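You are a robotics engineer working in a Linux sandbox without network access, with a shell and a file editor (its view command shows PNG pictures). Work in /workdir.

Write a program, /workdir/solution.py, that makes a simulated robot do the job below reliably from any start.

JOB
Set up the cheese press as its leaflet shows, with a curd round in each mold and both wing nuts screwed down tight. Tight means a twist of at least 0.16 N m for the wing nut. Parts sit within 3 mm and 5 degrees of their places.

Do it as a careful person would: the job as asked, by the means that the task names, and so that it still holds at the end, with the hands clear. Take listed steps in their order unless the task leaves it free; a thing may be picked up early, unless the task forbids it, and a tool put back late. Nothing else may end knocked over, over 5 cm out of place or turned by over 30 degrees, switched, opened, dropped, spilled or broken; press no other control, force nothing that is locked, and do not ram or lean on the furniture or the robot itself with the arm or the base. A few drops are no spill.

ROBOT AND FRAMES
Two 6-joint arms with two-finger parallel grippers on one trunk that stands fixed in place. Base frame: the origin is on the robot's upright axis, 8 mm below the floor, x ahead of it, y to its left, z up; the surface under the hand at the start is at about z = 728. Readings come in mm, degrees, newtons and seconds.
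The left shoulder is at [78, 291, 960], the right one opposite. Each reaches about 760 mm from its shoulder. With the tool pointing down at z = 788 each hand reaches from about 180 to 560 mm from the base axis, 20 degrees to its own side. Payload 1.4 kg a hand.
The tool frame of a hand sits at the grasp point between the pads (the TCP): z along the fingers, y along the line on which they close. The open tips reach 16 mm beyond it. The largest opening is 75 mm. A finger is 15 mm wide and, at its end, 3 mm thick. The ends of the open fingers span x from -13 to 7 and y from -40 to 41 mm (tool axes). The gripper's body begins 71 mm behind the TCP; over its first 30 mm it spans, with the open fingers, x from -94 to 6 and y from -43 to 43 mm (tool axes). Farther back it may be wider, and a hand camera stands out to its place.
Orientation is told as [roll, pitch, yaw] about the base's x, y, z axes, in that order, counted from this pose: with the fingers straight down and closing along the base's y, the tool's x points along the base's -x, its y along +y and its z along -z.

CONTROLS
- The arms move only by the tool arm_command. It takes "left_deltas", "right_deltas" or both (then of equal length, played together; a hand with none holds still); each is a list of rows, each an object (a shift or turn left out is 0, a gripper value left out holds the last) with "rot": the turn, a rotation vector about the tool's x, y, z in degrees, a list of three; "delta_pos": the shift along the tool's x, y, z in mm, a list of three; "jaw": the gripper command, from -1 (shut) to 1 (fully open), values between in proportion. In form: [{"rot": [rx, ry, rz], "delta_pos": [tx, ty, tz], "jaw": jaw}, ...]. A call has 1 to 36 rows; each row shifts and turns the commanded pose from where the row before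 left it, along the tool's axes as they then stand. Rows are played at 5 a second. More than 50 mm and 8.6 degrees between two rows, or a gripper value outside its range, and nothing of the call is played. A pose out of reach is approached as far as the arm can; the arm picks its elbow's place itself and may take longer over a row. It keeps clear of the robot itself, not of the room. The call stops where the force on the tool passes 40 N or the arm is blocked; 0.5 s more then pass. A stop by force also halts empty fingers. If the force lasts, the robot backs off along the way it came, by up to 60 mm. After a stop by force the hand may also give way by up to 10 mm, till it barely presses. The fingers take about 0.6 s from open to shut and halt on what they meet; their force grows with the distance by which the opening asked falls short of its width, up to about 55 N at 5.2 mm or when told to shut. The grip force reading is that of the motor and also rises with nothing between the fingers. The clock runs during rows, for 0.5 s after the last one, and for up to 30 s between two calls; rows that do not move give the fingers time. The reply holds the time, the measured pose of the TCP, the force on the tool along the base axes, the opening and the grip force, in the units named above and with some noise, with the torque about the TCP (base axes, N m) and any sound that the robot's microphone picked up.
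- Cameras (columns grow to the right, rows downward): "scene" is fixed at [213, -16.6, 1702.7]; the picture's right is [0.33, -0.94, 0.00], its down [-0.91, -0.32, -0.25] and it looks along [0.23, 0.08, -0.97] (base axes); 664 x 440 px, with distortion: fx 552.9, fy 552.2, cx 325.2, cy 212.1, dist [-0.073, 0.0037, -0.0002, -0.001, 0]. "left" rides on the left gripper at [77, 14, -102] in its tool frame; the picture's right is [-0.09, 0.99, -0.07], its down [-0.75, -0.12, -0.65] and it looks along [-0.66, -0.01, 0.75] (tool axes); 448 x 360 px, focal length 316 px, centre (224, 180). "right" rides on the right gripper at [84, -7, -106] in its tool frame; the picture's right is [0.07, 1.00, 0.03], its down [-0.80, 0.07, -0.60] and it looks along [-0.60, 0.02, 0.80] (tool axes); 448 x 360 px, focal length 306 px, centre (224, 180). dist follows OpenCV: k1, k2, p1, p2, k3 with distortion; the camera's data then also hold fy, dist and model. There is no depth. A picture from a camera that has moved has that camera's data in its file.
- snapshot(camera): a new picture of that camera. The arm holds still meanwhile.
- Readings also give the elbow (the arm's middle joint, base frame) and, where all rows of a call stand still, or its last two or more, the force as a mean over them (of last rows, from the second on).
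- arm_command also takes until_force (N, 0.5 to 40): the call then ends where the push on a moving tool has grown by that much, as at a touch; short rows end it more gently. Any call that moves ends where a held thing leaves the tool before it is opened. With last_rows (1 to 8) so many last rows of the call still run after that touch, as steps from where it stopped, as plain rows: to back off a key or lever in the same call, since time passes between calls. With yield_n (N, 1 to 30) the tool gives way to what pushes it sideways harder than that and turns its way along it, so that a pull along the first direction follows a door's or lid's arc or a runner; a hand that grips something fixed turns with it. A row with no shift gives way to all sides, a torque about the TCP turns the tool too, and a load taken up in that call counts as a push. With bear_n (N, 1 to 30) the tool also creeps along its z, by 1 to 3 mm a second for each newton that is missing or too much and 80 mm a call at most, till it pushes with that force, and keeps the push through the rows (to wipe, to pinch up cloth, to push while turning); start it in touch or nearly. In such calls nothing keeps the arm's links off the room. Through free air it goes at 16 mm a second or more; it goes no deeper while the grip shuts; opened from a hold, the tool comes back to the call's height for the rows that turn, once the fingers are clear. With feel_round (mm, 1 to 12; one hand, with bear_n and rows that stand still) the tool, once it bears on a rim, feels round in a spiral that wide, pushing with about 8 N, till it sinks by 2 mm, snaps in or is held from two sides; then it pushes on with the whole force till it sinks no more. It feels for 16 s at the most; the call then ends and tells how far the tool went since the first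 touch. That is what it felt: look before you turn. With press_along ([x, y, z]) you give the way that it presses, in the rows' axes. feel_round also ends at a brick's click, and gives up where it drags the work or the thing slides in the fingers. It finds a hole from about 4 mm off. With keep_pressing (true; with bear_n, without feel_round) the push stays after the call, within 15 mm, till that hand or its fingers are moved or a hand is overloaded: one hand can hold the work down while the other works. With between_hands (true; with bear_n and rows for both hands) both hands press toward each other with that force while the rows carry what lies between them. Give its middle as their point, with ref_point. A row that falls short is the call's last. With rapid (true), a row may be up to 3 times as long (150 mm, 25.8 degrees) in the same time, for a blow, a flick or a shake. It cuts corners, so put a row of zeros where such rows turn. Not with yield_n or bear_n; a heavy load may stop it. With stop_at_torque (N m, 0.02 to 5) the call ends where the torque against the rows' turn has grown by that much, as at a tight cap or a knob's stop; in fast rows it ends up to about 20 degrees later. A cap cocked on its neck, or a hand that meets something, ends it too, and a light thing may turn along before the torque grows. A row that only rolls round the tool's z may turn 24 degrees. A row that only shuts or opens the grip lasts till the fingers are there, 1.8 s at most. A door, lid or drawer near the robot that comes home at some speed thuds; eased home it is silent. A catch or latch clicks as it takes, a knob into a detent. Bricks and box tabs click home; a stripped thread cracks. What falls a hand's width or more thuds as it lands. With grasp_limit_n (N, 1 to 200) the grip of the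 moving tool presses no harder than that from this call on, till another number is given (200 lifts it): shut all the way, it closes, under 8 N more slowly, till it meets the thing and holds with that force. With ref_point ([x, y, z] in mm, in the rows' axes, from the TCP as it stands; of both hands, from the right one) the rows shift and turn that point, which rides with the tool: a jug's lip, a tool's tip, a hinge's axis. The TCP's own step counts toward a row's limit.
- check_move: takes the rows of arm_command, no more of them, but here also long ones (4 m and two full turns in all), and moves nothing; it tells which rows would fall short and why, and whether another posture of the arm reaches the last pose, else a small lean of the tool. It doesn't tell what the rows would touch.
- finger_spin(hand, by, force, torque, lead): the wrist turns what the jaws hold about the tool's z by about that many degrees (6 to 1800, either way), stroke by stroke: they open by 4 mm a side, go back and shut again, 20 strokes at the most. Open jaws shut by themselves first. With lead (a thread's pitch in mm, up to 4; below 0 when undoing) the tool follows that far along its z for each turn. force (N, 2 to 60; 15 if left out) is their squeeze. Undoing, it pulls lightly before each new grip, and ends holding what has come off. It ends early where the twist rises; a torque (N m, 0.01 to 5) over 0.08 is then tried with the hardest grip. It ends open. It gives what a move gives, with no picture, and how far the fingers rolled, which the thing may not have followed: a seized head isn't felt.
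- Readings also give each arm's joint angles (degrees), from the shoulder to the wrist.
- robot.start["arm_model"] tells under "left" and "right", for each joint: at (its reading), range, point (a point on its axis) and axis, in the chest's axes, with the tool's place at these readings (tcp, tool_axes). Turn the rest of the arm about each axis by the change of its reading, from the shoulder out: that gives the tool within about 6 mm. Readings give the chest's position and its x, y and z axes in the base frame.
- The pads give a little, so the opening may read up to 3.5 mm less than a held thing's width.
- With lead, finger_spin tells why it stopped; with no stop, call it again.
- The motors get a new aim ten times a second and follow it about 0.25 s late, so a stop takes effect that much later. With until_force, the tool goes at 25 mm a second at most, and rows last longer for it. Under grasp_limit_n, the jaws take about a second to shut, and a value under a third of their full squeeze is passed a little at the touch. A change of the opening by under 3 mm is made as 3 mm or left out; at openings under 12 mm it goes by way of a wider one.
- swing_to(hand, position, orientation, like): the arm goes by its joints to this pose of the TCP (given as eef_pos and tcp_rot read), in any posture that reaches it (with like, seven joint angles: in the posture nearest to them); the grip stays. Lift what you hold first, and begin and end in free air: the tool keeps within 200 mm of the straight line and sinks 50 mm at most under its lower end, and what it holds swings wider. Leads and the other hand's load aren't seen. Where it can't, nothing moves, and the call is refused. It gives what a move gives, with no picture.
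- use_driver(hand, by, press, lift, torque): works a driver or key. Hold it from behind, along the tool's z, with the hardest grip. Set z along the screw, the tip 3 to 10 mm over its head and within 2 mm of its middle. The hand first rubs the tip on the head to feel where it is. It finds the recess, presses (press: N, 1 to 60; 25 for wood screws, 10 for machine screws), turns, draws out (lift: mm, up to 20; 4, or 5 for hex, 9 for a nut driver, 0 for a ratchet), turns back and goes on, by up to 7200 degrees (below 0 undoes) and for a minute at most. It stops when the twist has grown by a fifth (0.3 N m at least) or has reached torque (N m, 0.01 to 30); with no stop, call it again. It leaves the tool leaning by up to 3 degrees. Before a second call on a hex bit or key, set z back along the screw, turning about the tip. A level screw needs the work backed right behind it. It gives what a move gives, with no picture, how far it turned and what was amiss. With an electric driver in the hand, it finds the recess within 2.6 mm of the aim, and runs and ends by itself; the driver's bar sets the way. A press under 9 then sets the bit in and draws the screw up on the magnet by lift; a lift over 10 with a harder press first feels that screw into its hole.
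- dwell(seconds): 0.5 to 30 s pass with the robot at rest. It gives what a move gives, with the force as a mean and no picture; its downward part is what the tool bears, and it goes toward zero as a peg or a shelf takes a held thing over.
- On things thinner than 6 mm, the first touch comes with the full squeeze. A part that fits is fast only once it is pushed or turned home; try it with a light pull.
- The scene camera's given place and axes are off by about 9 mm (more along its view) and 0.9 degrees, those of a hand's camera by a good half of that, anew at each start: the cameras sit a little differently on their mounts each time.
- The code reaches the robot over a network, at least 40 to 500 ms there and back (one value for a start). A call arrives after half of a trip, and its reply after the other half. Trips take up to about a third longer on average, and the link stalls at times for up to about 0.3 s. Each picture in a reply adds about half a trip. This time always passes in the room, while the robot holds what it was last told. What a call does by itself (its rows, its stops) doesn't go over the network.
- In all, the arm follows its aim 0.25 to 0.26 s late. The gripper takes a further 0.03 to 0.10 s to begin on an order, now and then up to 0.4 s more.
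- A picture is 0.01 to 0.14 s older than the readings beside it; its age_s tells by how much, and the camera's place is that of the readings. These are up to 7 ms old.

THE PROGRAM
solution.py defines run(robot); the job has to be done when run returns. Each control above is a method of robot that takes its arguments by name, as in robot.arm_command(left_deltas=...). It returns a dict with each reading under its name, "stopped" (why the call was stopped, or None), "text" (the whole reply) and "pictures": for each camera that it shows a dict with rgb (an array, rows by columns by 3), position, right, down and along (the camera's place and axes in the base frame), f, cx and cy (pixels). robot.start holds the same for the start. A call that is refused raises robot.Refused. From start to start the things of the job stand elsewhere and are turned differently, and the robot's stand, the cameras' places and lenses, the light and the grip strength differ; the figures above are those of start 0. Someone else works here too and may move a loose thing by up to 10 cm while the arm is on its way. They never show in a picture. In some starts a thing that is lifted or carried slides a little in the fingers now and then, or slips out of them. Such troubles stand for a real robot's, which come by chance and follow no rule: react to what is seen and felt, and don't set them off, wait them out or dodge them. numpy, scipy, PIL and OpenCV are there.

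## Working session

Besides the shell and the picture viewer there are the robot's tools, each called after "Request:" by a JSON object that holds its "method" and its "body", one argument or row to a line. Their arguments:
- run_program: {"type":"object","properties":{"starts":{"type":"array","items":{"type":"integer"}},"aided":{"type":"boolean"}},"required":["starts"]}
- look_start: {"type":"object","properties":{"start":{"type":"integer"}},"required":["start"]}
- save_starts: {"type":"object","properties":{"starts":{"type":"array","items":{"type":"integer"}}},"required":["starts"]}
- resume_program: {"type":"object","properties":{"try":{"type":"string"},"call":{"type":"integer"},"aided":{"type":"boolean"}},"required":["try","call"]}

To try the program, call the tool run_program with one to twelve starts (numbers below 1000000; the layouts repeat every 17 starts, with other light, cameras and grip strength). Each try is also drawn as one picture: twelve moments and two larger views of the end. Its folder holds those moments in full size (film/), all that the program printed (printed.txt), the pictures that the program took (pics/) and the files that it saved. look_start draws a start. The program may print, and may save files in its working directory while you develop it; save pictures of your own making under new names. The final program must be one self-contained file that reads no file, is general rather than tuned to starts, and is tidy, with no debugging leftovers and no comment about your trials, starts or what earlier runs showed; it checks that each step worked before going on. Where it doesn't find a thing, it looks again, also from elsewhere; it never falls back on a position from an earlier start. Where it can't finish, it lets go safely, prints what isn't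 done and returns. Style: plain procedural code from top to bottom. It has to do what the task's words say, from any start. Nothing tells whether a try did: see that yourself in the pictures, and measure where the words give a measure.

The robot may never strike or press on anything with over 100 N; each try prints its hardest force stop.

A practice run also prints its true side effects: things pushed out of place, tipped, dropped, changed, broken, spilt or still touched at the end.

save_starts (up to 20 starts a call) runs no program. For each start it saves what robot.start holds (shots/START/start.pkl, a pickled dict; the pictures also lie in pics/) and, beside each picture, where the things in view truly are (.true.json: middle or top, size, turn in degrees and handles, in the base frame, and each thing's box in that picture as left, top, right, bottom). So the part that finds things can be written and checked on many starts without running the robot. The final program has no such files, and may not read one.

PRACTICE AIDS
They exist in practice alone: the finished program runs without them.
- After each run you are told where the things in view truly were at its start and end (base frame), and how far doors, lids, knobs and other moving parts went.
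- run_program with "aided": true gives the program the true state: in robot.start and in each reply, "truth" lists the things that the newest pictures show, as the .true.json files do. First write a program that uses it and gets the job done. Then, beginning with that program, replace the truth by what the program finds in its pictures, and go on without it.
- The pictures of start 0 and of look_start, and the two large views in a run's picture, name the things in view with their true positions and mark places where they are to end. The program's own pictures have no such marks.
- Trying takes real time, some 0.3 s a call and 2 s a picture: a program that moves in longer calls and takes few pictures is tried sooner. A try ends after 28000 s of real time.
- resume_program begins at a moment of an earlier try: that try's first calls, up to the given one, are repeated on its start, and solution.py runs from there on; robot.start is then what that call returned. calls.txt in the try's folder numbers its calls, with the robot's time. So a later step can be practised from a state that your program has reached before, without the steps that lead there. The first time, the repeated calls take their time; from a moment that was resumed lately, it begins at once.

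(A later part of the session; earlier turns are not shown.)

```bash
cd /workdir/src; cat p6_plan.py
```

```text
# ---------------------------------------------------------------- planning ways and grips

# Balls that cover an arm with some room to spare: link, place on it, radius.
ARM_BALLS = [*[(1, (0, 0, z), 55) for z in (190, 264)], *[(2, (x, 0, 55), 48) for x in (40, 95, 150, 200, 245)],
             *[(3, (x, 0, -74), 42) for x in (0, 35, 65)], (3, (30, 0, -35), 42),
             *[(6, (-44, 0, z), 37) for z in (-100, -125, -150)],
             *[(6, (x, y, -74), 17) for x in np.linspace(-83, -9, 5) for y in np.linspace(-38, 38, 5)],
             *[(6, (x, 0, -125), 16) for x in (0, 20, 40, 60)]]
CAMERA_RADIUS = 20
WIDEST = 475


def finger_balls(opening):
    balls = []
    for z in (14.7, 11, 6, 0, -8, -18, -30, -43, -54):
        least, most, _, back = (np.interp(-z, -FINGER[:, 0], column) for column in FINGER.T[1:])
        count = 2 + int((most - least - back) / max(0.7 * back, 5))
        balls += [(x, side * (opening + back) / 2, z, back / 2) for side in (1, -1)
                  for x in np.linspace(least + back / 2, most - back / 2, count)]
    return np.array(balls)


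def arm_balls(hand, postures, opening, loaded=True):
    """The places (posture, ball, xyz) and radii of balls that cover an arm and what it holds."""
    arm, links = ARMS[hand], chain(hand, postures, foot_error(hand))
    on_tool = [finger_balls(opening), [[*point(mount(hand), -13 * Z), CAMERA_RADIUS]]]
    if loaded and arm['held']:
        skin = carry(arm['hold'], SHAPES[arm['held']['kind']]['skin'] * arm['held']['size'])
        on_tool.append(np.c_[skin, np.zeros(len(skin))])
    on_tool = np.vstack(on_tool)
    places = [carry(links[link], np.array([place], float)) for link, place, _ in ARM_BALLS]
    return (np.concatenate([carry(links[6], on_tool[:, :3]), *places], -2),
            np.r_[on_tool[:, 3], [radius for _, _, radius in ARM_BALLS]])


def map_clutter(bare):
    """A cautious guess at the height of whatever stands beside and behind the board."""
    board, points = WORLD['board'], at_height(PLAN, ground(PLAN) + 10)
    ahead = board['pose'][:2, 1] * np.sign(board['pose'][0, 1])
    behind = (PLAN - board['pose'][:2, 3]) @ ahead > -169 * board['size'][1]
    clutter = ndimage.binary_opening((bare < 0.15) & (off_board(PLAN) > 5) & behind, iterations=2)
    for thing in WORLD['things']:
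        clutter &= distance(thing, points) > 25
    breadth = ndimage.maximum_filter(ndimage.distance_transform_edt(clutter), 25) * CELL
    WORLD['clutter'] = np.maximum(clutter * np.minimum(1.5 * breadth, 60), behind * (off_board(PLAN) - 130))
    WORLD['to_clutter'] = ndimage.distance_transform_edt(WORLD['clutter'] < 25) * CELL


def on_map(name, points):
    cells = np.clip(((points[..., :2] - PLAN[0, 0]) / CELL).astype(int), 0, np.array(PLAN.shape[:2]) - 1)
    return WORLD[name][cells[..., 0], cells[..., 1]]


def clearance(hand, postures, opening, things, loaded=True):
    """The least gap between the arm and its surroundings in each posture.

    Not loaded, it rates grips: the fingers may then graze the ground, and an idle other arm counts as parked.
    """
    arm, other = ARMS[hand], ARMS[OTHER[hand]]
    points, radii = arm_balls(hand, postures, opening, loaded)
    above = points[..., 2] - WORLD['board']['pose'][2, 3]
    clutter = on_map('clutter', points)
    as_read = forward(hand, postures + arm['angles'] - arm['posture']) @ inv(tool_at(hand, postures))
    x, y, z = np.moveaxis(carry(as_read, points), -1, 0)
    gaps = np.min([np.where(clutter > 0, above + BOARD_THICKNESS - clutter, 99), WIDEST - abs(y),
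                   np.hypot(np.maximum(x - PLATE_FRONT, 0), z - np.clip(z, PLATE_LOW, PLATE_HIGH))
                   + 8 * (radii == CAMERA_RADIUS),
                   np.maximum(np.hypot(x - 60, abs(y) - 300) - 60, abs(z - 920) - 70),
                   np.hypot(x + 40, np.maximum(abs(y) - 40, 0)) - 85], 0)
    for thing in things:
        near = norm(points - middle(thing), axis=-1) < SHAPES[thing['kind']]['reach'] + radii + 30
        gaps[near] = np.minimum(gaps[near], distance(thing, points[near]))
    for posture in (other['posture'], *other['ahead']) if loaded or other['held'] else [PARKED[OTHER[hand]]]:
        places, sizes = arm_balls(OTHER[hand], posture, other['width'])
        near = ((points > places.min(0) - 110) & (points < places.max(0) + 110)).all(-1)
        gaps[near] = np.minimum(gaps[near], (cdist(points[near], places) - sizes).min(1))
    to_ground = np.minimum(np.maximum(above, off_board(points)), above + BOARD_THICKNESS) - radii
    return np.minimum(gaps - radii, to_ground if loaded else 2.5 * to_ground + 3.5).min(1)


def joint_room(postures):
    """How many degrees the joint nearest to its limit has left; below zero if out of reach."""
    room = np.minimum(postures - LOWEST, HIGHEST - postures).min(-1)
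    return np.nan_to_num(np.minimum(room, (postures[..., 2] + 66) / 2), nan=-99)


def room(hand, postures):
    return joint_room(postures - ARMS[hand]['calibration'][:6])


def lying_about(but=None):
    return [thing for thing in WORLD['things']
            if thing is not but and all(thing is not arm['held'] for arm in ARMS.values())]


def straight(hand, start, goal, step):
    """The postures that take the tool from one pose to another along a straight line."""
    shift, rotation = goal[:3, 3] - start[:3, 3], turn_of(goal[:3, :3] @ start[:3, :3].T)
    count = 1 + int(max(norm(shift), 3 * norm(rotation)) / step)
    return posture_for(hand, np.array([frame(start[:3, 3] + shift * part, turn(rotation * part) @ start[:3, :3])
                                       for part in np.linspace(0, 1, count + 1)[1:]]))


def ways_to(hand, goal):
    """Lists of postures that lead to a goal: level ones for a loaded hand, then many by length."""
    arm, chance = ARMS[hand], np.random.default_rng(0)
    start, ways = arm['posture'], [[]]
    for _ in range(400):
        marks = np.sort(chance.choice([0, 0, 0.2, 0.5, 0.8, 1, 1], chance.integers(1, 4)))
        stops = start + np.outer(marks, goal - start)
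        inward, upward, aside = chance.random((3, len(stops), 1)) ** 1.5
        stops += (HOME - stops) * ([0, 1, 1, 1, 0.5, 0] * inward + [0.6, 0, 0, 0, 0, 0] * aside ** 3)
        stops -= upward * [0, 40, 0, 0, 0, 0]
        if room(hand, stops).min() > 0 and stops[:, 1].min() > -35:
            ways.append(list(np.repeat(stops, 2, 0)))
    ways.sort(key=lambda way: sum(norm(step * [1, 1, 1, 0.7, 0.5, 0.3]) + 3 for step in np.diff([start, *way, goal], axis=0)))
    ends = arm['tool'], tool_at(hand, goal)
    for rise in (140, 100, 70, 45, 20, 0) if arm['held'] else ():
        up, over = (shifted(end, Z * (max(ends[0][2, 3], ends[1][2, 3]) + rise - end[2, 3])) for end in ends)
        way = np.vstack([straight(hand, a, b, 30) for a, b in ((ends[0], up), (up, over), (over, ends[1]))])
        if room(hand, way).min() > 0 and abs(np.diff(way, axis=0)).max() < 30:
            ways.insert(0, list(way))
    return ways


def free_way(hand, goal):
    """The first way to a posture that keeps well clear of everything, or else the clearest; None if all are blocked."""
    arm, best, best_gap = ARMS[hand], None, -np.inf
    for way in ways_to(hand, goal):
        postures = np.vstack([arm['posture'], subdivide(hand, [arm['posture'], *way, goal], 20)])
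        gaps = clearance(hand, postures, max(arm['width'], arm['opening']), lying_about())
        gone = 0.3 * np.r_[0, norm(np.diff(tool_at(hand, postures)[:, :3, 3], axis=0), axis=1).cumsum()]
        wanted = np.minimum(np.minimum(gaps[0] + gone, gaps[-1] + gone[-1] - gone) - 5, 22)
        if (gaps - wanted).min() > best_gap and (gaps > np.minimum(wanted, 3)).all():
            best, best_gap = [*way, goal], (gaps - wanted).min()
        if best_gap >= 0:
            break
    return best


def travel(hand, *goals, rest=2):
    """Goes to the first of the postures to which there is a free way."""
    arm, way = ARMS[hand], next(filter(None, (free_way(hand, goal) for goal in goals)), None)
    if not way:
        raise RuntimeError(f'no free way for the {hand} arm')
    step = 44 if not arm['held'] else 14 if arm['held']['kind'] == 'base' else 32
    stopped = follow(hand, way, step, rest)
    if stopped and (stopped != 'out of reach' or abs(arm['posture'] - way[-1]).max() > 8):
        raise RuntimeError(f'the {hand} arm was stopped: {stopped}')


def within_reach(hand, tool):
    """A pose of the tool, turned by a few degrees if the arm does not reach it otherwise."""
    leans = sorted(itertools.product(range(-9, 10, 3), repeat=3), key=norm)
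    tools = tool @ [frame(rotation=turn(lean)) for lean in leans]
    reached = room(hand, posture_for(hand, tools)) > -2
    if not reached.any():
        raise RuntimeError(f'the {hand} arm does not reach')
    return tools[reached.argmax()]


def slide(hand, tool, step=12, **options):
    postures = straight(hand, ARMS[hand]['tool'], within_reach(hand, tool), 0.9 * step)
    return follow(hand, postures[np.isfinite(postures).all(1)], step * 2, **options)


def grip_on(place, depth, rotation):
    """A tool pose in a thing's frame that has a place between the fingers, depth mm past the TCP."""
    return frame(place, rotation @ DOWN) @ frame([-np.interp(depth, [0, 13], [-2, 2]), 0, -depth])


# Where each kind is held: place, depth between the fingers, turn of the hand, width, handicap.
HANDLES = {
    'base': [((ROD_X, 0, z), -2, turn(Z * spin), 2 * ROD_RADIUS, 3 * abs(np.cos(np.radians(spin))))
             for z in (110, 150) for spin in range(0, 360, 30)],
    'pan': [((x, 36.2, 10), 11, turn(Z * spin), 3, abs(x) / 8) for x in range(-32, 33, 8) for spin in (0, 180)],
    'bar': [((x, 0, 10), 8, turn(0 * Z), 30.6, abs(x) / 8) for x in range(-36, 37, 12)],
    'curd': [((0, 0, 22), depth, turn(0 * Z), 46, depth / 3) for depth in (6, 12)],
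    'mold': [((0, 0, z), 6, turn(0 * Z), 55.7, (46 - z) / 7) for z in (46, 32)],
    'follower': [((0, 0, 32), 7, turn(0 * Z), 22, 0)],
    'spring': [((0, 0, z), depth, turn(0 * Z), 17, depth / 2) for z, depth in ((15, 8), (15, 12))],
    'washer': [((0, 0, 5.2), 12.5, turn(0 * Z), 24, 0)],
    'nut': [((0, 0, 14.4), 8, turn(Z * 90), WING_SPAN, 0), ((0, 0, 5.5), 12.5, turn(0 * Z), 15.5, 3),
            *[((0, 0, 5.8), 12, turn(X * 90) @ turn(Z * spin), OVER_HUB, 0) for spin in (0, 180)]]}
STEEPEST = {'pan': 30, 'bar': 40, 'washer': 50, 'nut': 50, 'base': 80}


def grips(thing):
    """The ways to hold a thing: the tool's pose in its frame, the width held, and a handicap.

    For a thing that is awkward to get at, skewed copies of them are added.
    """
    kind = thing['kind']
    steepest, scale = STEEPEST.get(kind, 110), WORLD['scale']
    skews = [np.zeros(6), *np.random.default_rng(0).uniform(-1, 1, (24 * thing['awkward'], 6))]
    found = [(grip_on(np.array(place) * scale, depth, rotation @ turn(Y * pitch) @ turn(skew[:3] * [14, 5, 4 if width == WING_SPAN else 14]))
              @ frame(skew[3:] * [2, 0, 2]), width * scale,
              handicap + abs(pitch) / (30 if kind == 'base' else 10) + 3 * norm(skew))
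             for place, depth, rotation, width, handicap in HANDLES[kind]
             for pitch in range(-steepest, steepest + 1, 5 if steepest == 50 else 10) for skew in skews]
    return [np.array(column) for column in zip(*found)]


def symmetries(thing):
    """The turns in its own frame that leave a thing looking the same."""
    kind, centre = thing['kind'], SHAPES[thing['kind']]['middle'] * Z * thing['size']
    spins = range(0, 360, 15 if is_round(kind) else 180)
    flips = (0, 180) if kind in ('bar', 'curd', 'mold', 'spring', 'washer') else (0,)
    return np.array([frame(centre, turn(Z * spin) @ turn(X * flip)) @ frame(-centre) for flip in flips for spin in spins])


def way_out(tools):
    """The direction in which open fingers leave a thing: between upward and backward."""
    closing = tools[..., :3, 1]
    return unit(Z - closing * closing[..., 2:] - tools[..., :3, 2])


def shifted(poses, shift):
    moved = poses.copy()
    moved[..., :3, 3] += shift
    return moved


def rate_tools(hand, stages, opening, things):
    """How good each of many tool poses is; stages holds them and the poses that the hand passes with them."""
    postures = posture_for(hand, np.array(stages))
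    spare = room(hand, postures).min(0)
    gaps = np.where(spare > 0, 7.0, -4)
    for stage in postures:
        left = np.flatnonzero(gaps > -4)
        for batch in (left[first:first + 2000] for first in range(0, len(left), 2000)):
            gaps[batch] = np.minimum(gaps[batch], clearance(hand, stage[batch], opening, things, False))
    worth = -12 * np.exp(-gaps / 2.5) - 12 / (np.clip(spare, 0, 12) + 2) - abs(postures[..., 5].mean(0)) / 120
    return np.where(gaps > -4, worth, -np.inf)


def rate_grips(hand, thing, poses, moves, slack, things, wanted=True):
    """For each wanted grip on a thing at any of these poses: the best tool pose and its worth.

    The fingers stand open by slack; the hand makes the given moves, or goes along its way out if none.
    """
    holds, widths, _ = grips(thing)
    copies = (np.array(poses)[:, None] @ symmetries(thing)).reshape(-1, 4, 4)
    tools = copies @ holds[:, None]
    worth = np.full(tools.shape[:2], -np.inf)
    for width in np.unique(widths):
        chosen = ((widths == width) & wanted)[:, None] & (tools[..., 2, 2] < -0.1)
        some = tools[chosen]
        stages = [move @ some for move in moves] or [shifted(some, back * way_out(some)) for back in (0, 15, 45)]
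        worth[chosen] = rate_tools(hand, stages, min(width + slack, OPENING), things)
    if not moves:
        worth -= 8 * screened(middle(thing) - 10 * X, (tools @ mount(hand))[..., :3, 3] + 15 * Z)
        for tried in ARMS[hand]['tried']:
            worth -= 5 * (norm((tools - tried) * [50, 50, 50, 1], axis=(-2, -1)) < 35)
    return tools[np.arange(len(tools)), worth.argmax(1)], worth.max(1)
```

```bash
cd /workdir/src; cat p7_act.py
```

```text
# ---------------------------------------------------------------- looking, taking and putting down

SQUEEZE = {'curd': 3, 'mold': 15, 'spring': 20, 'follower': 30, 'washer': 30, 'nut': 30}
WEIGHT = {'base': 5.35, 'bar': 0.75, 'pan': 0.5, 'curd': 0.6}
TIPPING = {'curd': 24, 'mold': 24, 'follower': 24, 'spring': 16, 'washer': 24, 'nut': 16}
FOUND, SEEN = 0.34, 0.26
FAIR, POOR = -14, -24
SLACK = (14, 9)
LIFT = [frame(), frame(35 * Z)]


def park(hand):
    if abs(ARMS[hand]['posture'] - PARKED[hand]).max() > 5:
        travel(hand, PARKED[hand], rest=0)


def vantage(hand, place, distances, slopes, appeal):
    """Brings the hand's camera to look at a place; appeal rates the directions of view."""
    options = np.array(list(itertools.product(distances, slopes, range(-130, 131, 10), (-25, 0, 25))))
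    cameras = np.array([frame(place, turn(Z * bearing) @ turn(Y * (slope - 90)) @ DOWN @ turn(Z * (roll + 90)))
                        @ frame(-far * Z, turn(X * -8)) for far, slope, bearing, roll in options])
    postures = posture_for(hand, cameras @ inv(mount(hand)))
    good = room(hand, postures) > 1
    options, eyes, postures = options[good], cameras[good, :3, 3], postures[good]
    gaps = clearance(hand, postures, ARMS[hand]['width'], lying_about()) if good.any() else np.zeros(1)
    if gaps.max() < 5:
        raise RuntimeError(f'the {hand} camera cannot look there')
    worth = appeal(unit(place - eyes)) - 30 * np.exp(-gaps / 8) - options[:, 0] / 100 - abs(options[:, 3]) / 80
    balls, radii = arm_balls(OTHER[hand], ARMS[OTHER[hand]]['posture'], ARMS[OTHER[hand]]['width'], False)
    beyond = np.maximum((balls - place) @ unit(eyes - place).T, 30)
    aside = norm(balls[:, None] - place - beyond[..., None] * unit(eyes - place), axis=-1) - radii[:, None]
    worth += np.clip(aside.min(0), -10, 15) / 8 - 6 * screened(place - 30 * X, eyes)
    for thing in lying_about():
        if distance(thing, place[None])[0] > 12:
            worth -= 2 * hides(thing, np.tile(place, (len(eyes), 1)), eyes)
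    goals = []
    for _ in range(4):
        goals.append(postures[worth.argmax()])
        worth -= 10 * (abs(postures - goals[-1]).max(1) < 30)
    travel(hand, *goals, rest=3)


def take_stock(views):
    """Finds all parts that aren't known to be on the press."""
    bare = bare_ground(views)
    area = (off_board(PLAN) < 110) & (bare < 0.8)
    known = [thing for thing in WORLD['things'] if 'rides' in thing or thing is WORLD['base']]
    for kind, count in COUNTS.items():
        for leeway in (1, 1.3, 1.8):
            wanted = count - sum(thing['kind'] == kind for thing in known)
            if wanted:
                known += [thing for thing in detect(kind, views, area, known, leeway)[:wanted] if thing['worth'] > FOUND - 0.03]
        if kind == 'base' and known and WORLD['doubt'] > 0.01:
            WORLD.update(scale=known[0]['size'][0], doubt=1e-5)
    WORLD['things'] = known
    map_clutter(bare)


def find_again(hand, thing):
    """Looks from four sides for a thing that isn't where it was."""
    place, views, sights = middle(thing), [], [X]
    place[2] = ground(place) + 10
    for _ in range(4):
        vantage(hand, place, (290, 340), (45, 60, 75), lambda sight: 4 * cdist(sight, sights).min(1))
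        views.append(look(hand))
        sights = [unit(place - view['pose'][:3, 3]) for view in views]
    align(views)
    area = (norm(PLAN - place[:2], axis=-1) < 130) & (off_board(PLAN) < 120) & (bare_ground(views) < 0.7)
    found = detect(thing['kind'], views, area, lying_about(thing), 1.5)
    log('found', *[(middle(one), '%.0f %.2f' % (tilt(one['pose']), one['worth'])) for one in found[:2]], show=(views, found[:1] or [thing]))
    if not found or found[0]['worth'] < (SEEN if norm((middle(found[0]) - place)[:2]) < 25 else FOUND):
        raise RuntimeError(f'a {thing["kind"]} is not where it was')
    thing.update(found[0])


def still_there(hand, thing, least):
    """Takes a picture of a loose thing and, if it shows about where it should, corrects its pose."""
    view, trial, others = look(hand), dict(thing), lying_about(thing)
    refit(trial, freedom(4, 1, 2, 4, blur(thing)), [view], 0.3, others, 0.45)
    if trial['shown'][0] < 10:
        return True
    earlier = [dict(old, pose=shifted(old['pose'], middle(trial) - middle(thing))) for old in thing['views'][-6:]]
    refit(trial, freedom(2, 2, 6, 8, blur(thing)), [*earlier, view], [2] * len(earlier) + [0.3], others, 0.4, NEAR)
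    toppled = dict(trial)
    refit(toppled, freedom(2, 1, 14, 14), [view], 0.3, others, 0.55)
    if toppled['scores'][0] > trial['scores'][-1] + 0.12 and toppled['score'] > 0.42:
        trial, earlier = toppled, []
    log('still', thing['kind'], middle(trial) - middle(thing), trial['scores'], trial['shown'][-1], '%.3f' % (trial['size'][0] / WORLD['scale']), show=([view], [trial]))
    if trial['scores'][-1] < least:
        return False
    thing.update(trial, views=[*earlier, view])
    return True


def rate_picking(thing, things):
    """For each hand and grip: the tool's pose and how well the thing can be picked up so from among the things."""
    for awkward in (0, 1):
        thing['awkward'] = awkward
        tools, worth = zip(*[rate_grips(hand, thing, [thing['pose']], (), SLACK[awkward], things) for hand in HANDS])
        worth = worth - grips(thing)[2]
        if worth.max() > POOR:
            break
    return np.array(tools), worth


def best_of(worth):
    return np.unravel_index(worth.argmax(), worth.shape)


def arrive(hand, tool, within):
    """Slides to a pose, and corrects while the tool rests too far from it."""
    for _ in range(3):
        stopped = slide(hand, tool)
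        if stopped or norm(tool[:3, 3] - ARMS[hand]['tool'][:3, 3]) < within:
            return stopped
    return None


def blur(thing):
    """By what share blurred edges may make a thing look smaller or larger."""
    return 0.25 / SHAPES[thing['kind']]['reach']


def grip_freedom(hand):
    """How a held thing may differ from where it is thought to be: by sliding along the pads, and in depth."""
    tool, thing = ARMS[hand]['tool'], ARMS[hand]['held']
    turns = np.vstack([tool[:3, :3].T * [[2], [5], [3]], thing['pose'][:3, 2] * 7 * (thing['kind'] == 'base')])
    moves = np.vstack([np.c_[tool[:3, :3].T * [[2.5], [1], [1.5]], np.zeros((3, 3))],
                       np.c_[np.radians(cross(turns, middle(thing) - tool[:3, 3])), turns]])
    deeper = np.r_[(thing['pose'] - tool @ mount(hand))[:3, 3], 0, 0, 0, 1, 1, 1] * blur(thing)
    return block_diag(moves.T @ moves, freedom(0, 0, 0, 0, blur(thing))[6:, 6:]) + np.outer(deeper, deeper)


def refit(thing, spread, views, slack, others, enough, reaches=WIDE):
    """Fits a thing from its last pose and, while that scores too little, from poses round about."""
    chance, best, pivot = np.random.default_rng(0), dict(merit=-1), middle(thing)
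    axis = thing['pose'][:3, 2] * is_round(thing['kind'])
    for number in range(20):
        shift, rotation, grow = chance.multivariate_normal(np.zeros(9), spread * number / 5).reshape(3, 3)
        move = frame(pivot + shift, turn(rotation - axis * (axis @ rotation))) @ frame(-pivot)
        trial = dict(thing, pose=move @ thing['pose'], size=thing['size'] * (1 + grow))
        fit([trial], [spread], views, reaches, slack, [other for other in others if other is not thing])
        change = np.r_[middle(trial) - pivot, turn_of(trial['pose'][:3, :3] @ thing['pose'][:3, :3].T)]
        trial['merit'] = trial['score'] - min(change @ inv(spread[:6, :6]) @ change / 200, 0.1)
        if trial['merit'] > best['merit'] + 0.03:
            best = trial
        if best['merit'] > enough:
            break
    thing.update(best)


def watch(hand, place, count, sights=()):
    """Pictures of a place from the hand's camera, from directions that differ from each other."""
    views, sights = [], [-Z, *sights]
    for _ in range(count):
        vantage(hand, place, (280, 330, 390), (20, 30, 45, 60, 75), lambda sight: 4 * cdist(sight, sights).min(1))
        views.append(look(hand))
        sights.append(unit(place - views[-1]['pose'][:3, 3]))
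    return views


def close_on(hand, thing, width):
    """Shuts the fingers; the thing is held if they stop at its width."""
    arm = ARMS[hand]
    set_jaws(hand, 0, SQUEEZE.get(thing['kind'], 200))
    log('closed', thing['kind'], arm['width'], width)
    if not max(width - (12 if thing['kind'] == 'curd' else 5), 0.5) < arm['width'] < width + 4:
        return False
    arm.update(held=thing, hold=inv(arm['tool']) @ thing['pose'], grip_width=arm['width'], slid=0, firm=True,
               load=WEIGHT.get(thing['kind'], 0) * WORLD['scale'] ** 3)
    return True


def check_width(hand):
    arm = ARMS[hand]
    if arm['width'] < max(arm['grip_width'] - 5, 0.4 * arm['grip_width']):
        kind = arm['held']['kind']
        arm.update(held=None, load=0)
        raise RuntimeError(f'the {kind} slipped out of the fingers')


def fit_in_fingers(hand, views, slack, others):
    """Fits the held thing where it was in the fingers or, if that scores little, where it may have slid to."""
    thing, closing, trials = ARMS[hand]['held'], ARMS[hand]['tool'][:3, 1], []
    for sunk in range(0, 21, 5):
        trials.append(dict(thing, pose=shifted(thing['pose'], sunk * (closing * closing[2] - Z))))
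        refit(trials[-1], grip_freedom(hand), views, slack, others, 0.55)
        trials[-1]['merit'] -= 0.08 * (sunk > 0)
        if trials[0]['merit'] > 0.55:
            break
    thing.update(max(trials, key=lambda trial: trial['merit']))


def keep_grip(hand, view):
    """Notes how the thing sits in the fingers. One that has slid far is no longer held safely."""
    arm = ARMS[hand]
    before, arm['hold'] = arm['hold'], mount(hand) @ inv(view['fitted']) @ arm['held']['pose']
    arm['slid'] = arm['slid'] + (arm['hold'] @ inv(before))[:3, 3]
    if arm['firm'] and norm(arm['slid']) > 8:
        arm['firm'] = False
        raise RuntimeError(f'the {arm["held"]["kind"]} slid in the fingers')


def check_grip(hand, views=()):
    """Measures how the thing sits in the fingers, in a new picture, which it gives, and in other views."""
    arm = ARMS[hand]
    thing = arm['held']
    check_width(hand)
    views, before = [look(hand), *views], thing['pose']
    fit_in_fingers(hand, views, [0.1] + [1.5] * (len(views) - 1), lying_about())
    log('grip', thing['kind'], (thing['pose'] - before)[:3, 3] @ arm['tool'][:3, :3], turn_of(thing['pose'][:3, :3] @ before[:3, :3].T) @ arm['tool'][:3, :3], thing['scores'], thing['shown'], show=(views, [thing]))
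    keep_grip(hand, views[0])
    return views[0]


def fits_in(hand, tool):
    posture = posture_for(hand, within_reach(hand, tool))
    return clearance(hand, posture[None], ARMS[hand]['opening'], [], False)[0] > -11


def reach_for(hand, thing, tool, width, least=0.3):
    """Goes to a grip under the eye of the hand's camera and shuts the fingers. Gives whether they hold the thing."""
    arm, grip, back = ARMS[hand], inv(thing['pose']) @ tool, way_out(tool)
    arm['opening'] = min(max(width + 24, 55), OPENING)
    travel(hand, posture_for(hand, shifted(tool, 45 * back)), rest=3)
    if still_there(hand, thing, least):
        arm['opening'] = min(width + SLACK[thing['awkward']], OPENING)
        slide(hand, shifted(thing['pose'] @ grip, 16 * back))
        if still_there(hand, thing, least) and fits_in(hand, thing['pose'] @ grip):
            arrive(hand, thing['pose'] @ grip, 2)
            log('at', (inv(thing['pose'] @ grip) @ arm['tool'])[:3, 3], show=(thing['views'][-1:], [thing]))
            if norm((thing['pose'] @ grip - arm['tool'])[:3, 3]) < 7 and close_on(hand, thing, width):
                arm['hold'][1, 3] -= point(arm['hold'] @ grip, 10 * Z)[1]
                return True
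            set_jaws(hand, width + 14)
        slide(hand, shifted(tool, 45 * back))
    arm['opening'] = OPENING
    return False


def wing_grip():
    place, depth, rotation, _, _ = HANDLES['nut'][0]
    return grip_on(np.array(place) * WORLD['scale'], depth, rotation)


def meeting(giver):
    """A posture in which a hand offers its nut to the other one, and that one's grip on it."""
    taker, arm = OTHER[giver], ARMS[giver]
    places = itertools.product((280, 340, 400, 460), (-120, -60, 0, 60, 120), WORLD['board']['pose'][2, 3] + [130, 200, 270])
    turns = [frame(rotation=turn(Z * bearing) @ turn(Y * lean) @ turn(Z * spin))
             for bearing in range(0, 360, 30) for lean in (20, 45, 70) for spin in range(0, 360, 30)]
    poses = (np.array([frame(place) for place in places])[:, None] @ turns).reshape(-1, 4, 4)
    options = []
    for grip in symmetries(arm['held']) @ wing_grip():
        giving, taking = (posture_for(hand, poses[:, None] @ tool @ [frame(), frame(-45 * Z)])
                          for hand, tool in ((giver, inv(arm['hold'])), (taker, grip)))
        good = np.minimum(room(giver, giving), room(taker, taking)).min(1) > 10
        options += [(a, b, grip) for a, b in zip(giving[good], taking[good])]
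    for giving, taking, grip in sorted(options, key=lambda option: norm(np.array(option[:2]) - HOME)):
        arm['ahead'] = [giving[0]]
        gaps = np.r_[clearance(giver, giving, 30, lying_about()), clearance(taker, taking, 60, lying_about())]
        arm['ahead'] = []
        if (gaps > [25, 25, 4, 20]).all():
            return giving[0], grip
    raise RuntimeError('the hands find no place to meet')


def hand_over(giver):
    """Passes a nut that was picked up on its side to the other hand, which takes it by the wing tips."""
    taker, arm = OTHER[giver], ARMS[giver]
    nut, (posture, grip) = arm['held'], meeting(giver)
    travel(giver, posture, rest=3)
    for _ in range(3):
        nut['views'] = [check_grip(giver)]
        arm['held'] = None
        try:
            taken = reach_for(taker, nut, nut['pose'] @ grip, WING_SPAN * WORLD['scale'], 0.15)
        finally:
            arm['held'] = None if ARMS[taker]['held'] else nut
        if taken:
            set_jaws(giver, arm['width'] + 12)
            slide(giver, arm['tool'] @ frame(-45 * Z))
            set_jaws(giver, OPENING)
            check_grip(taker, [look(giver)])
            park(giver)
            return taker
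    raise RuntimeError('the hands could not pass the nut')


def to_pass_on(thing):
    """Which grips hold a nut by its faces, so that it has to be passed to the other hand."""
    return grips(thing)[1] == OVER_HUB * WORLD['scale']


def take(thing, tools, worth):
    """Picks a thing up with the best of the rated grips. Gives the hand that has it, or else looks for it anew."""
    side, number = best_of(worth)
    hand, tool = HANDS[side], tools[side, number]
    log('take', thing['kind'], middle(thing), 'tilt %.0f' % tilt(thing['pose']), hand, number, '%.1f' % worth.max(), tool[:3, 2], 'AWKWARD' * thing['awkward'])
    if worth.max() == -np.inf:
        raise RuntimeError(f'no hand gets at a {thing["kind"]}')
    park(OTHER[hand])
    ARMS[hand]['tried'].append(tool)
    if not reach_for(hand, thing, tool, grips(thing)[1][number]):
        find_again(hand, thing)
        return None
    thing['source'] = thing['pose']
    slide(hand, shifted(ARMS[hand]['tool'], 16 * unit(Z + thing['awkward'] * 3 * way_out(tool))), 6, rest=0)
    slide(hand, shifted(tool, 45 * way_out(tool)))
    check_grip(hand)
    ARMS[hand]['tried'].pop()
    return hand_over(hand) if to_pass_on(thing)[number] else hand


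def best_goal(hand, goals, moves):
    """Of the goals and their likes, the one that suits the way in which the thing is held; None if none does."""
    arm = ARMS[hand]
    copies = (np.array(goals)[:, None] @ symmetries(arm['held'])).reshape(-1, 4, 4)
    worth = rate_tools(hand, [move @ copies @ inv(arm['hold']) for move in moves], arm['width'] + 9, lying_about())
    log('goal', hand, '%.1f' % worth.max(), copies[worth.argmax()][:3, 3])
    return copies[worth.argmax()] if worth.max() > -np.inf else None


def relax(hand):
    """Takes the strain off the arm, so that it neither presses nor jumps when the fingers open."""
    send(hand, subdivide(hand, [ARMS[hand]['command'], ARMS[hand]['angles']], 15))


def let_go(hand, rise):
    arm = ARMS[hand]
    relax(hand)
    arm['held'].update(views=[], squash=np.eye(4), size=np.full(3, WORLD['scale']))
    arm.update(held=None, load=0, sag=np.zeros(6))
    set_jaws(hand, arm['width'] + 10 + 5 * (arm['width'] > 30))
    slide(hand, shifted(arm['tool'], rise * Z), 20)
    arm['ahead'] = []


def put_down(hand, goal, settled):
    """Carries the held thing to a pose on the board and leaves it to settle into a second one."""
    arm, thing = ARMS[hand], ARMS[hand]['held']
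    travel(hand, posture_for(hand, shifted(goal, 35 * Z) @ inv(arm['hold'])))
    check_grip(hand, watch(OTHER[hand], thing['pose'][:3, 3], thing['kind'] == 'base'))
    slide(hand, shifted(goal, 30 * Z) @ inv(arm['hold']), 6, rest=0)
    arrive(hand, shifted(goal, 8 * Z) @ inv(arm['hold']), 4)
    for depth in (2, 7, 12, 17):
        slide(hand, shifted(goal, -depth * Z) @ inv(arm['hold']), 4, free=False)
        log('down', (thing['pose'] - goal)[:3, 3], arm['force'])
        if (thing['pose'] - goal)[2, 3] < 2.5:
            break
    let_go(hand, 35)
    set_jaws(hand, OPENING)
    thing.update(pose=settled, views=[look(hand), look(OTHER[hand])])
    refit(thing, freedom(4, 1, 1, 5), thing['views'], 1, lying_about(), 0.5)
    log('moved', thing['kind'], (thing['pose'] - settled)[:3, 3], turn_of(thing['pose'][:3, :3] @ settled[:3, :3].T), thing['scores'], thing['shown'], show=(thing['views'], [thing]))
    if thing['score'] < (SEEN if thing['kind'] == 'nut' else FOUND):
        find_again(hand, thing)


def footprint(thing, poses):
    skin = SHAPES[thing['kind']]['skin']
    return carry(poses, skin[skin[:, 2] < (25 if thing['kind'] == 'nut' else 3)][::2] * thing['size'] + 4 * Z)


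def spots_on_board(spins, step):
    cells = PLAN[::step, ::step].reshape(-1, 2)
    cells = cells[(off_board(cells) < -20) & (cells[:, 0] > 235)]
    return np.array([frame(place, turn(Z * spin)) for spin in spins for place in at_height(cells, ground(cells))])


def free_spots(thing, base, takers):
    """Poses on the board in which a thing has room, and their worth: away from the base, near one of the takers."""
    poses = spots_on_board(range(0, RESTS[thing['kind']][0][1], 15), 4)
    feet = footprint(thing, poses)
    gaps = np.where(off_board(feet).max(1) < 40, on_map('to_clutter', feet).min(1) - 15, 0)
    for other in [base, *lying_about(thing)]:
        under = carry(inv(poses), middle(other)[None])[:, 0] * [1, 1, 0] + 2 * Z
        gaps = np.min([gaps, distance(other, feet).min(1), distance(dict(thing, pose=np.eye(4)), under)], 0)
    if gaps.max() <= 5:
        raise RuntimeError(f'there is no room for the {thing["kind"]}')
    poses, gaps = poses[gaps > 5], gaps[gaps > 5]
    places = poses[:, :3, 3]
    far = cdist(places[:, :2], [shoulder(hand)[:2] for hand in takers]).min(1)
    worth = (-20 * np.exp(-gaps / 15) - np.maximum(far - 420, 0) / 10 - norm(places - middle(thing), axis=1) / 150
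             - np.maximum(290 - places[:, 0], 0) * SHAPES[thing['kind']]['reach'] / 200
             - np.maximum(110 - distance(base, places), 0) / 7 - np.maximum(off_board(places) + 40, 0) / 6)
    order = np.argsort(-worth)
    chosen = np.r_[order[:40], np.random.default_rng(0).permutation(order[40:])[:6000 // len(symmetries(thing))]]
    return poses[chosen], worth[chosen] - worth.max()


def ways_to_rest(thing, closing):
    """How a thing can be left on a spot: a handicap, the poses to let go in, and those that it settles into.

    One that is held by its faces is laid on its side; any other is stood up, a little tipped if need be.
    """
    kind, upright = thing['kind'], symmetries(thing)
    if abs(closing[2]) > 0.7:
        lying = np.vstack([resting(kind, turn(Z * spin) @ rotation, 0 * Z)['pose'] @ upright
                           for rotation, _ in RESTS[kind][1:] for spin in range(0, 360, 90)])
        return [(0, lying, lying)]
    skin, most, ways = SHAPES[kind]['skin'] * thing['size'], TIPPING.get(kind, 0), []
    for angle in sorted(range(-most, most + 1, 8), key=abs):
        tipped = upright @ frame(rotation=turn(closing * angle))
        feet = skin[carry(tipped, skin)[..., 2].argmin(1), None]
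        ways.append((abs(angle) / 3, shifted(tipped, carry(upright - tipped, feet)[:, 0]), upright))
    return ways


def best_spot(hand, thing, grip, width, spots):
    """The best of the free spots for a thing that is held so: its worth, the pose to let go in, the settled one."""
    best = -np.inf, None, None
    for handicap, *poses in ways_to_rest(thing, grip[:3, 1]):
        if best[0] > -handicap - 3:
            break
        goals, settled = (spots[0][:, None] @ pose for pose in poses)
        tools = goals.reshape(-1, 4, 4) @ grip
        worth = rate_tools(hand, [move @ tools for move in LIFT], width + 9, lying_about(thing))
        worth = worth.reshape(goals.shape[:2]) + spots[1][:, None] - handicap
        if worth.max() > best[0]:
            best = worth.max(), goals[best_of(worth)], settled[best_of(worth)]
    return best


def rate_moving(thing, picking, spots):
    """For the most promising hands and grips: how well the thing can be taken to one of the free spots so."""
    (holds, widths, _), passed = grips(thing), to_pass_on(thing)
    worth, left = np.full(picking.shape, -np.inf), picking.copy()
    for _ in range(30):
        side, number = best_of(left)
        if left.max() <= worth.max() + 3:
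            break
        if passed[number]:
            putting = best_spot(HANDS[1 - side], thing, wing_grip(), WING_SPAN, spots)[0]
        else:
            putting = best_spot(HANDS[side], thing, holds[number], widths[number], spots)[0]
        worth[side, number] = left.max() + putting
        left[side, number] = -np.inf
    return worth


def put_aside(hand, spots):
    arm = ARMS[hand]
    worth, goal, settled = best_spot(hand, arm['held'], inv(arm['hold']), arm['width'], spots)
    if worth == -np.inf:
        raise RuntimeError(f'there is no way to put the {arm["held"]["kind"]} down')
    log('spots', arm['held']['kind'], hand, '%.0f' % worth, goal[:2, 3], 'tipped %.0f' % norm(turn_of(goal[:3, :3] @ settled[:3, :3].T)))
    put_down(hand, goal, settled)


def move_aside(thing, base):
    for _ in range(5):
        tools, picking = rate_picking(thing, lying_about())
        spots = free_spots(thing, base, HANDS)
        hand = take(thing, tools, rate_moving(thing, picking, spots))
        if hand:
            return put_aside(hand, spots)
    raise RuntimeError(f'a {thing["kind"]} could not be picked up')


def fetch(thing, goals, moves, enough):
    """Gets a thing into a hand that can bring it to one of the goals. Gives that hand and goal.

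    Where no grip that is good enough suits both places, the thing is first stood on a better spot.
    A nut is held true enough only if it is taken standing, from straight above, by its wing tips.
    """
    for _ in range(7):
        tools, picking = rate_picking(thing, lying_about())
        _, widths, handicaps = grips(thing)
        nut, lying = thing['kind'] == 'nut', abs(thing['pose'][2, 2]) < 0.7
        true = (widths == WING_SPAN * WORLD['scale']) & (handicaps <= 1) if nut else True
        putting = np.array([rate_grips(hand, thing, goals, moves, 8, lying_about(thing), wanted & true)[1]
                            for hand, wanted in zip(HANDS, np.isfinite(picking) | (handicaps < 2))])
        takers = np.array(HANDS)[(putting - handicaps).max(1) >= (putting - handicaps).max() - 3]
        worth, spots = np.where(nut and tilt(thing['pose']) > 8, -np.inf, picking + putting), None
        log('direct', '%.1f' % worth.max())
        if worth.max() < enough:
            free = free_spots(thing, WORLD['things'][0], takers)
            detour = rate_moving(thing, picking, free)
            if detour.max() > worth.max() + (-12 if lying else 2):
                worth, spots = detour, free
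        hand = take(thing, tools, worth)
        goal = best_goal(hand, goals, moves) if hand and not spots else None
        if goal is not None:
            return hand, goal
        if hand:
            put_aside(hand, spots or free_spots(thing, WORLD['things'][0], takers))
            enough -= 8 * bool(spots)
    raise RuntimeError(f'a {thing["kind"]} could not be picked up')
```

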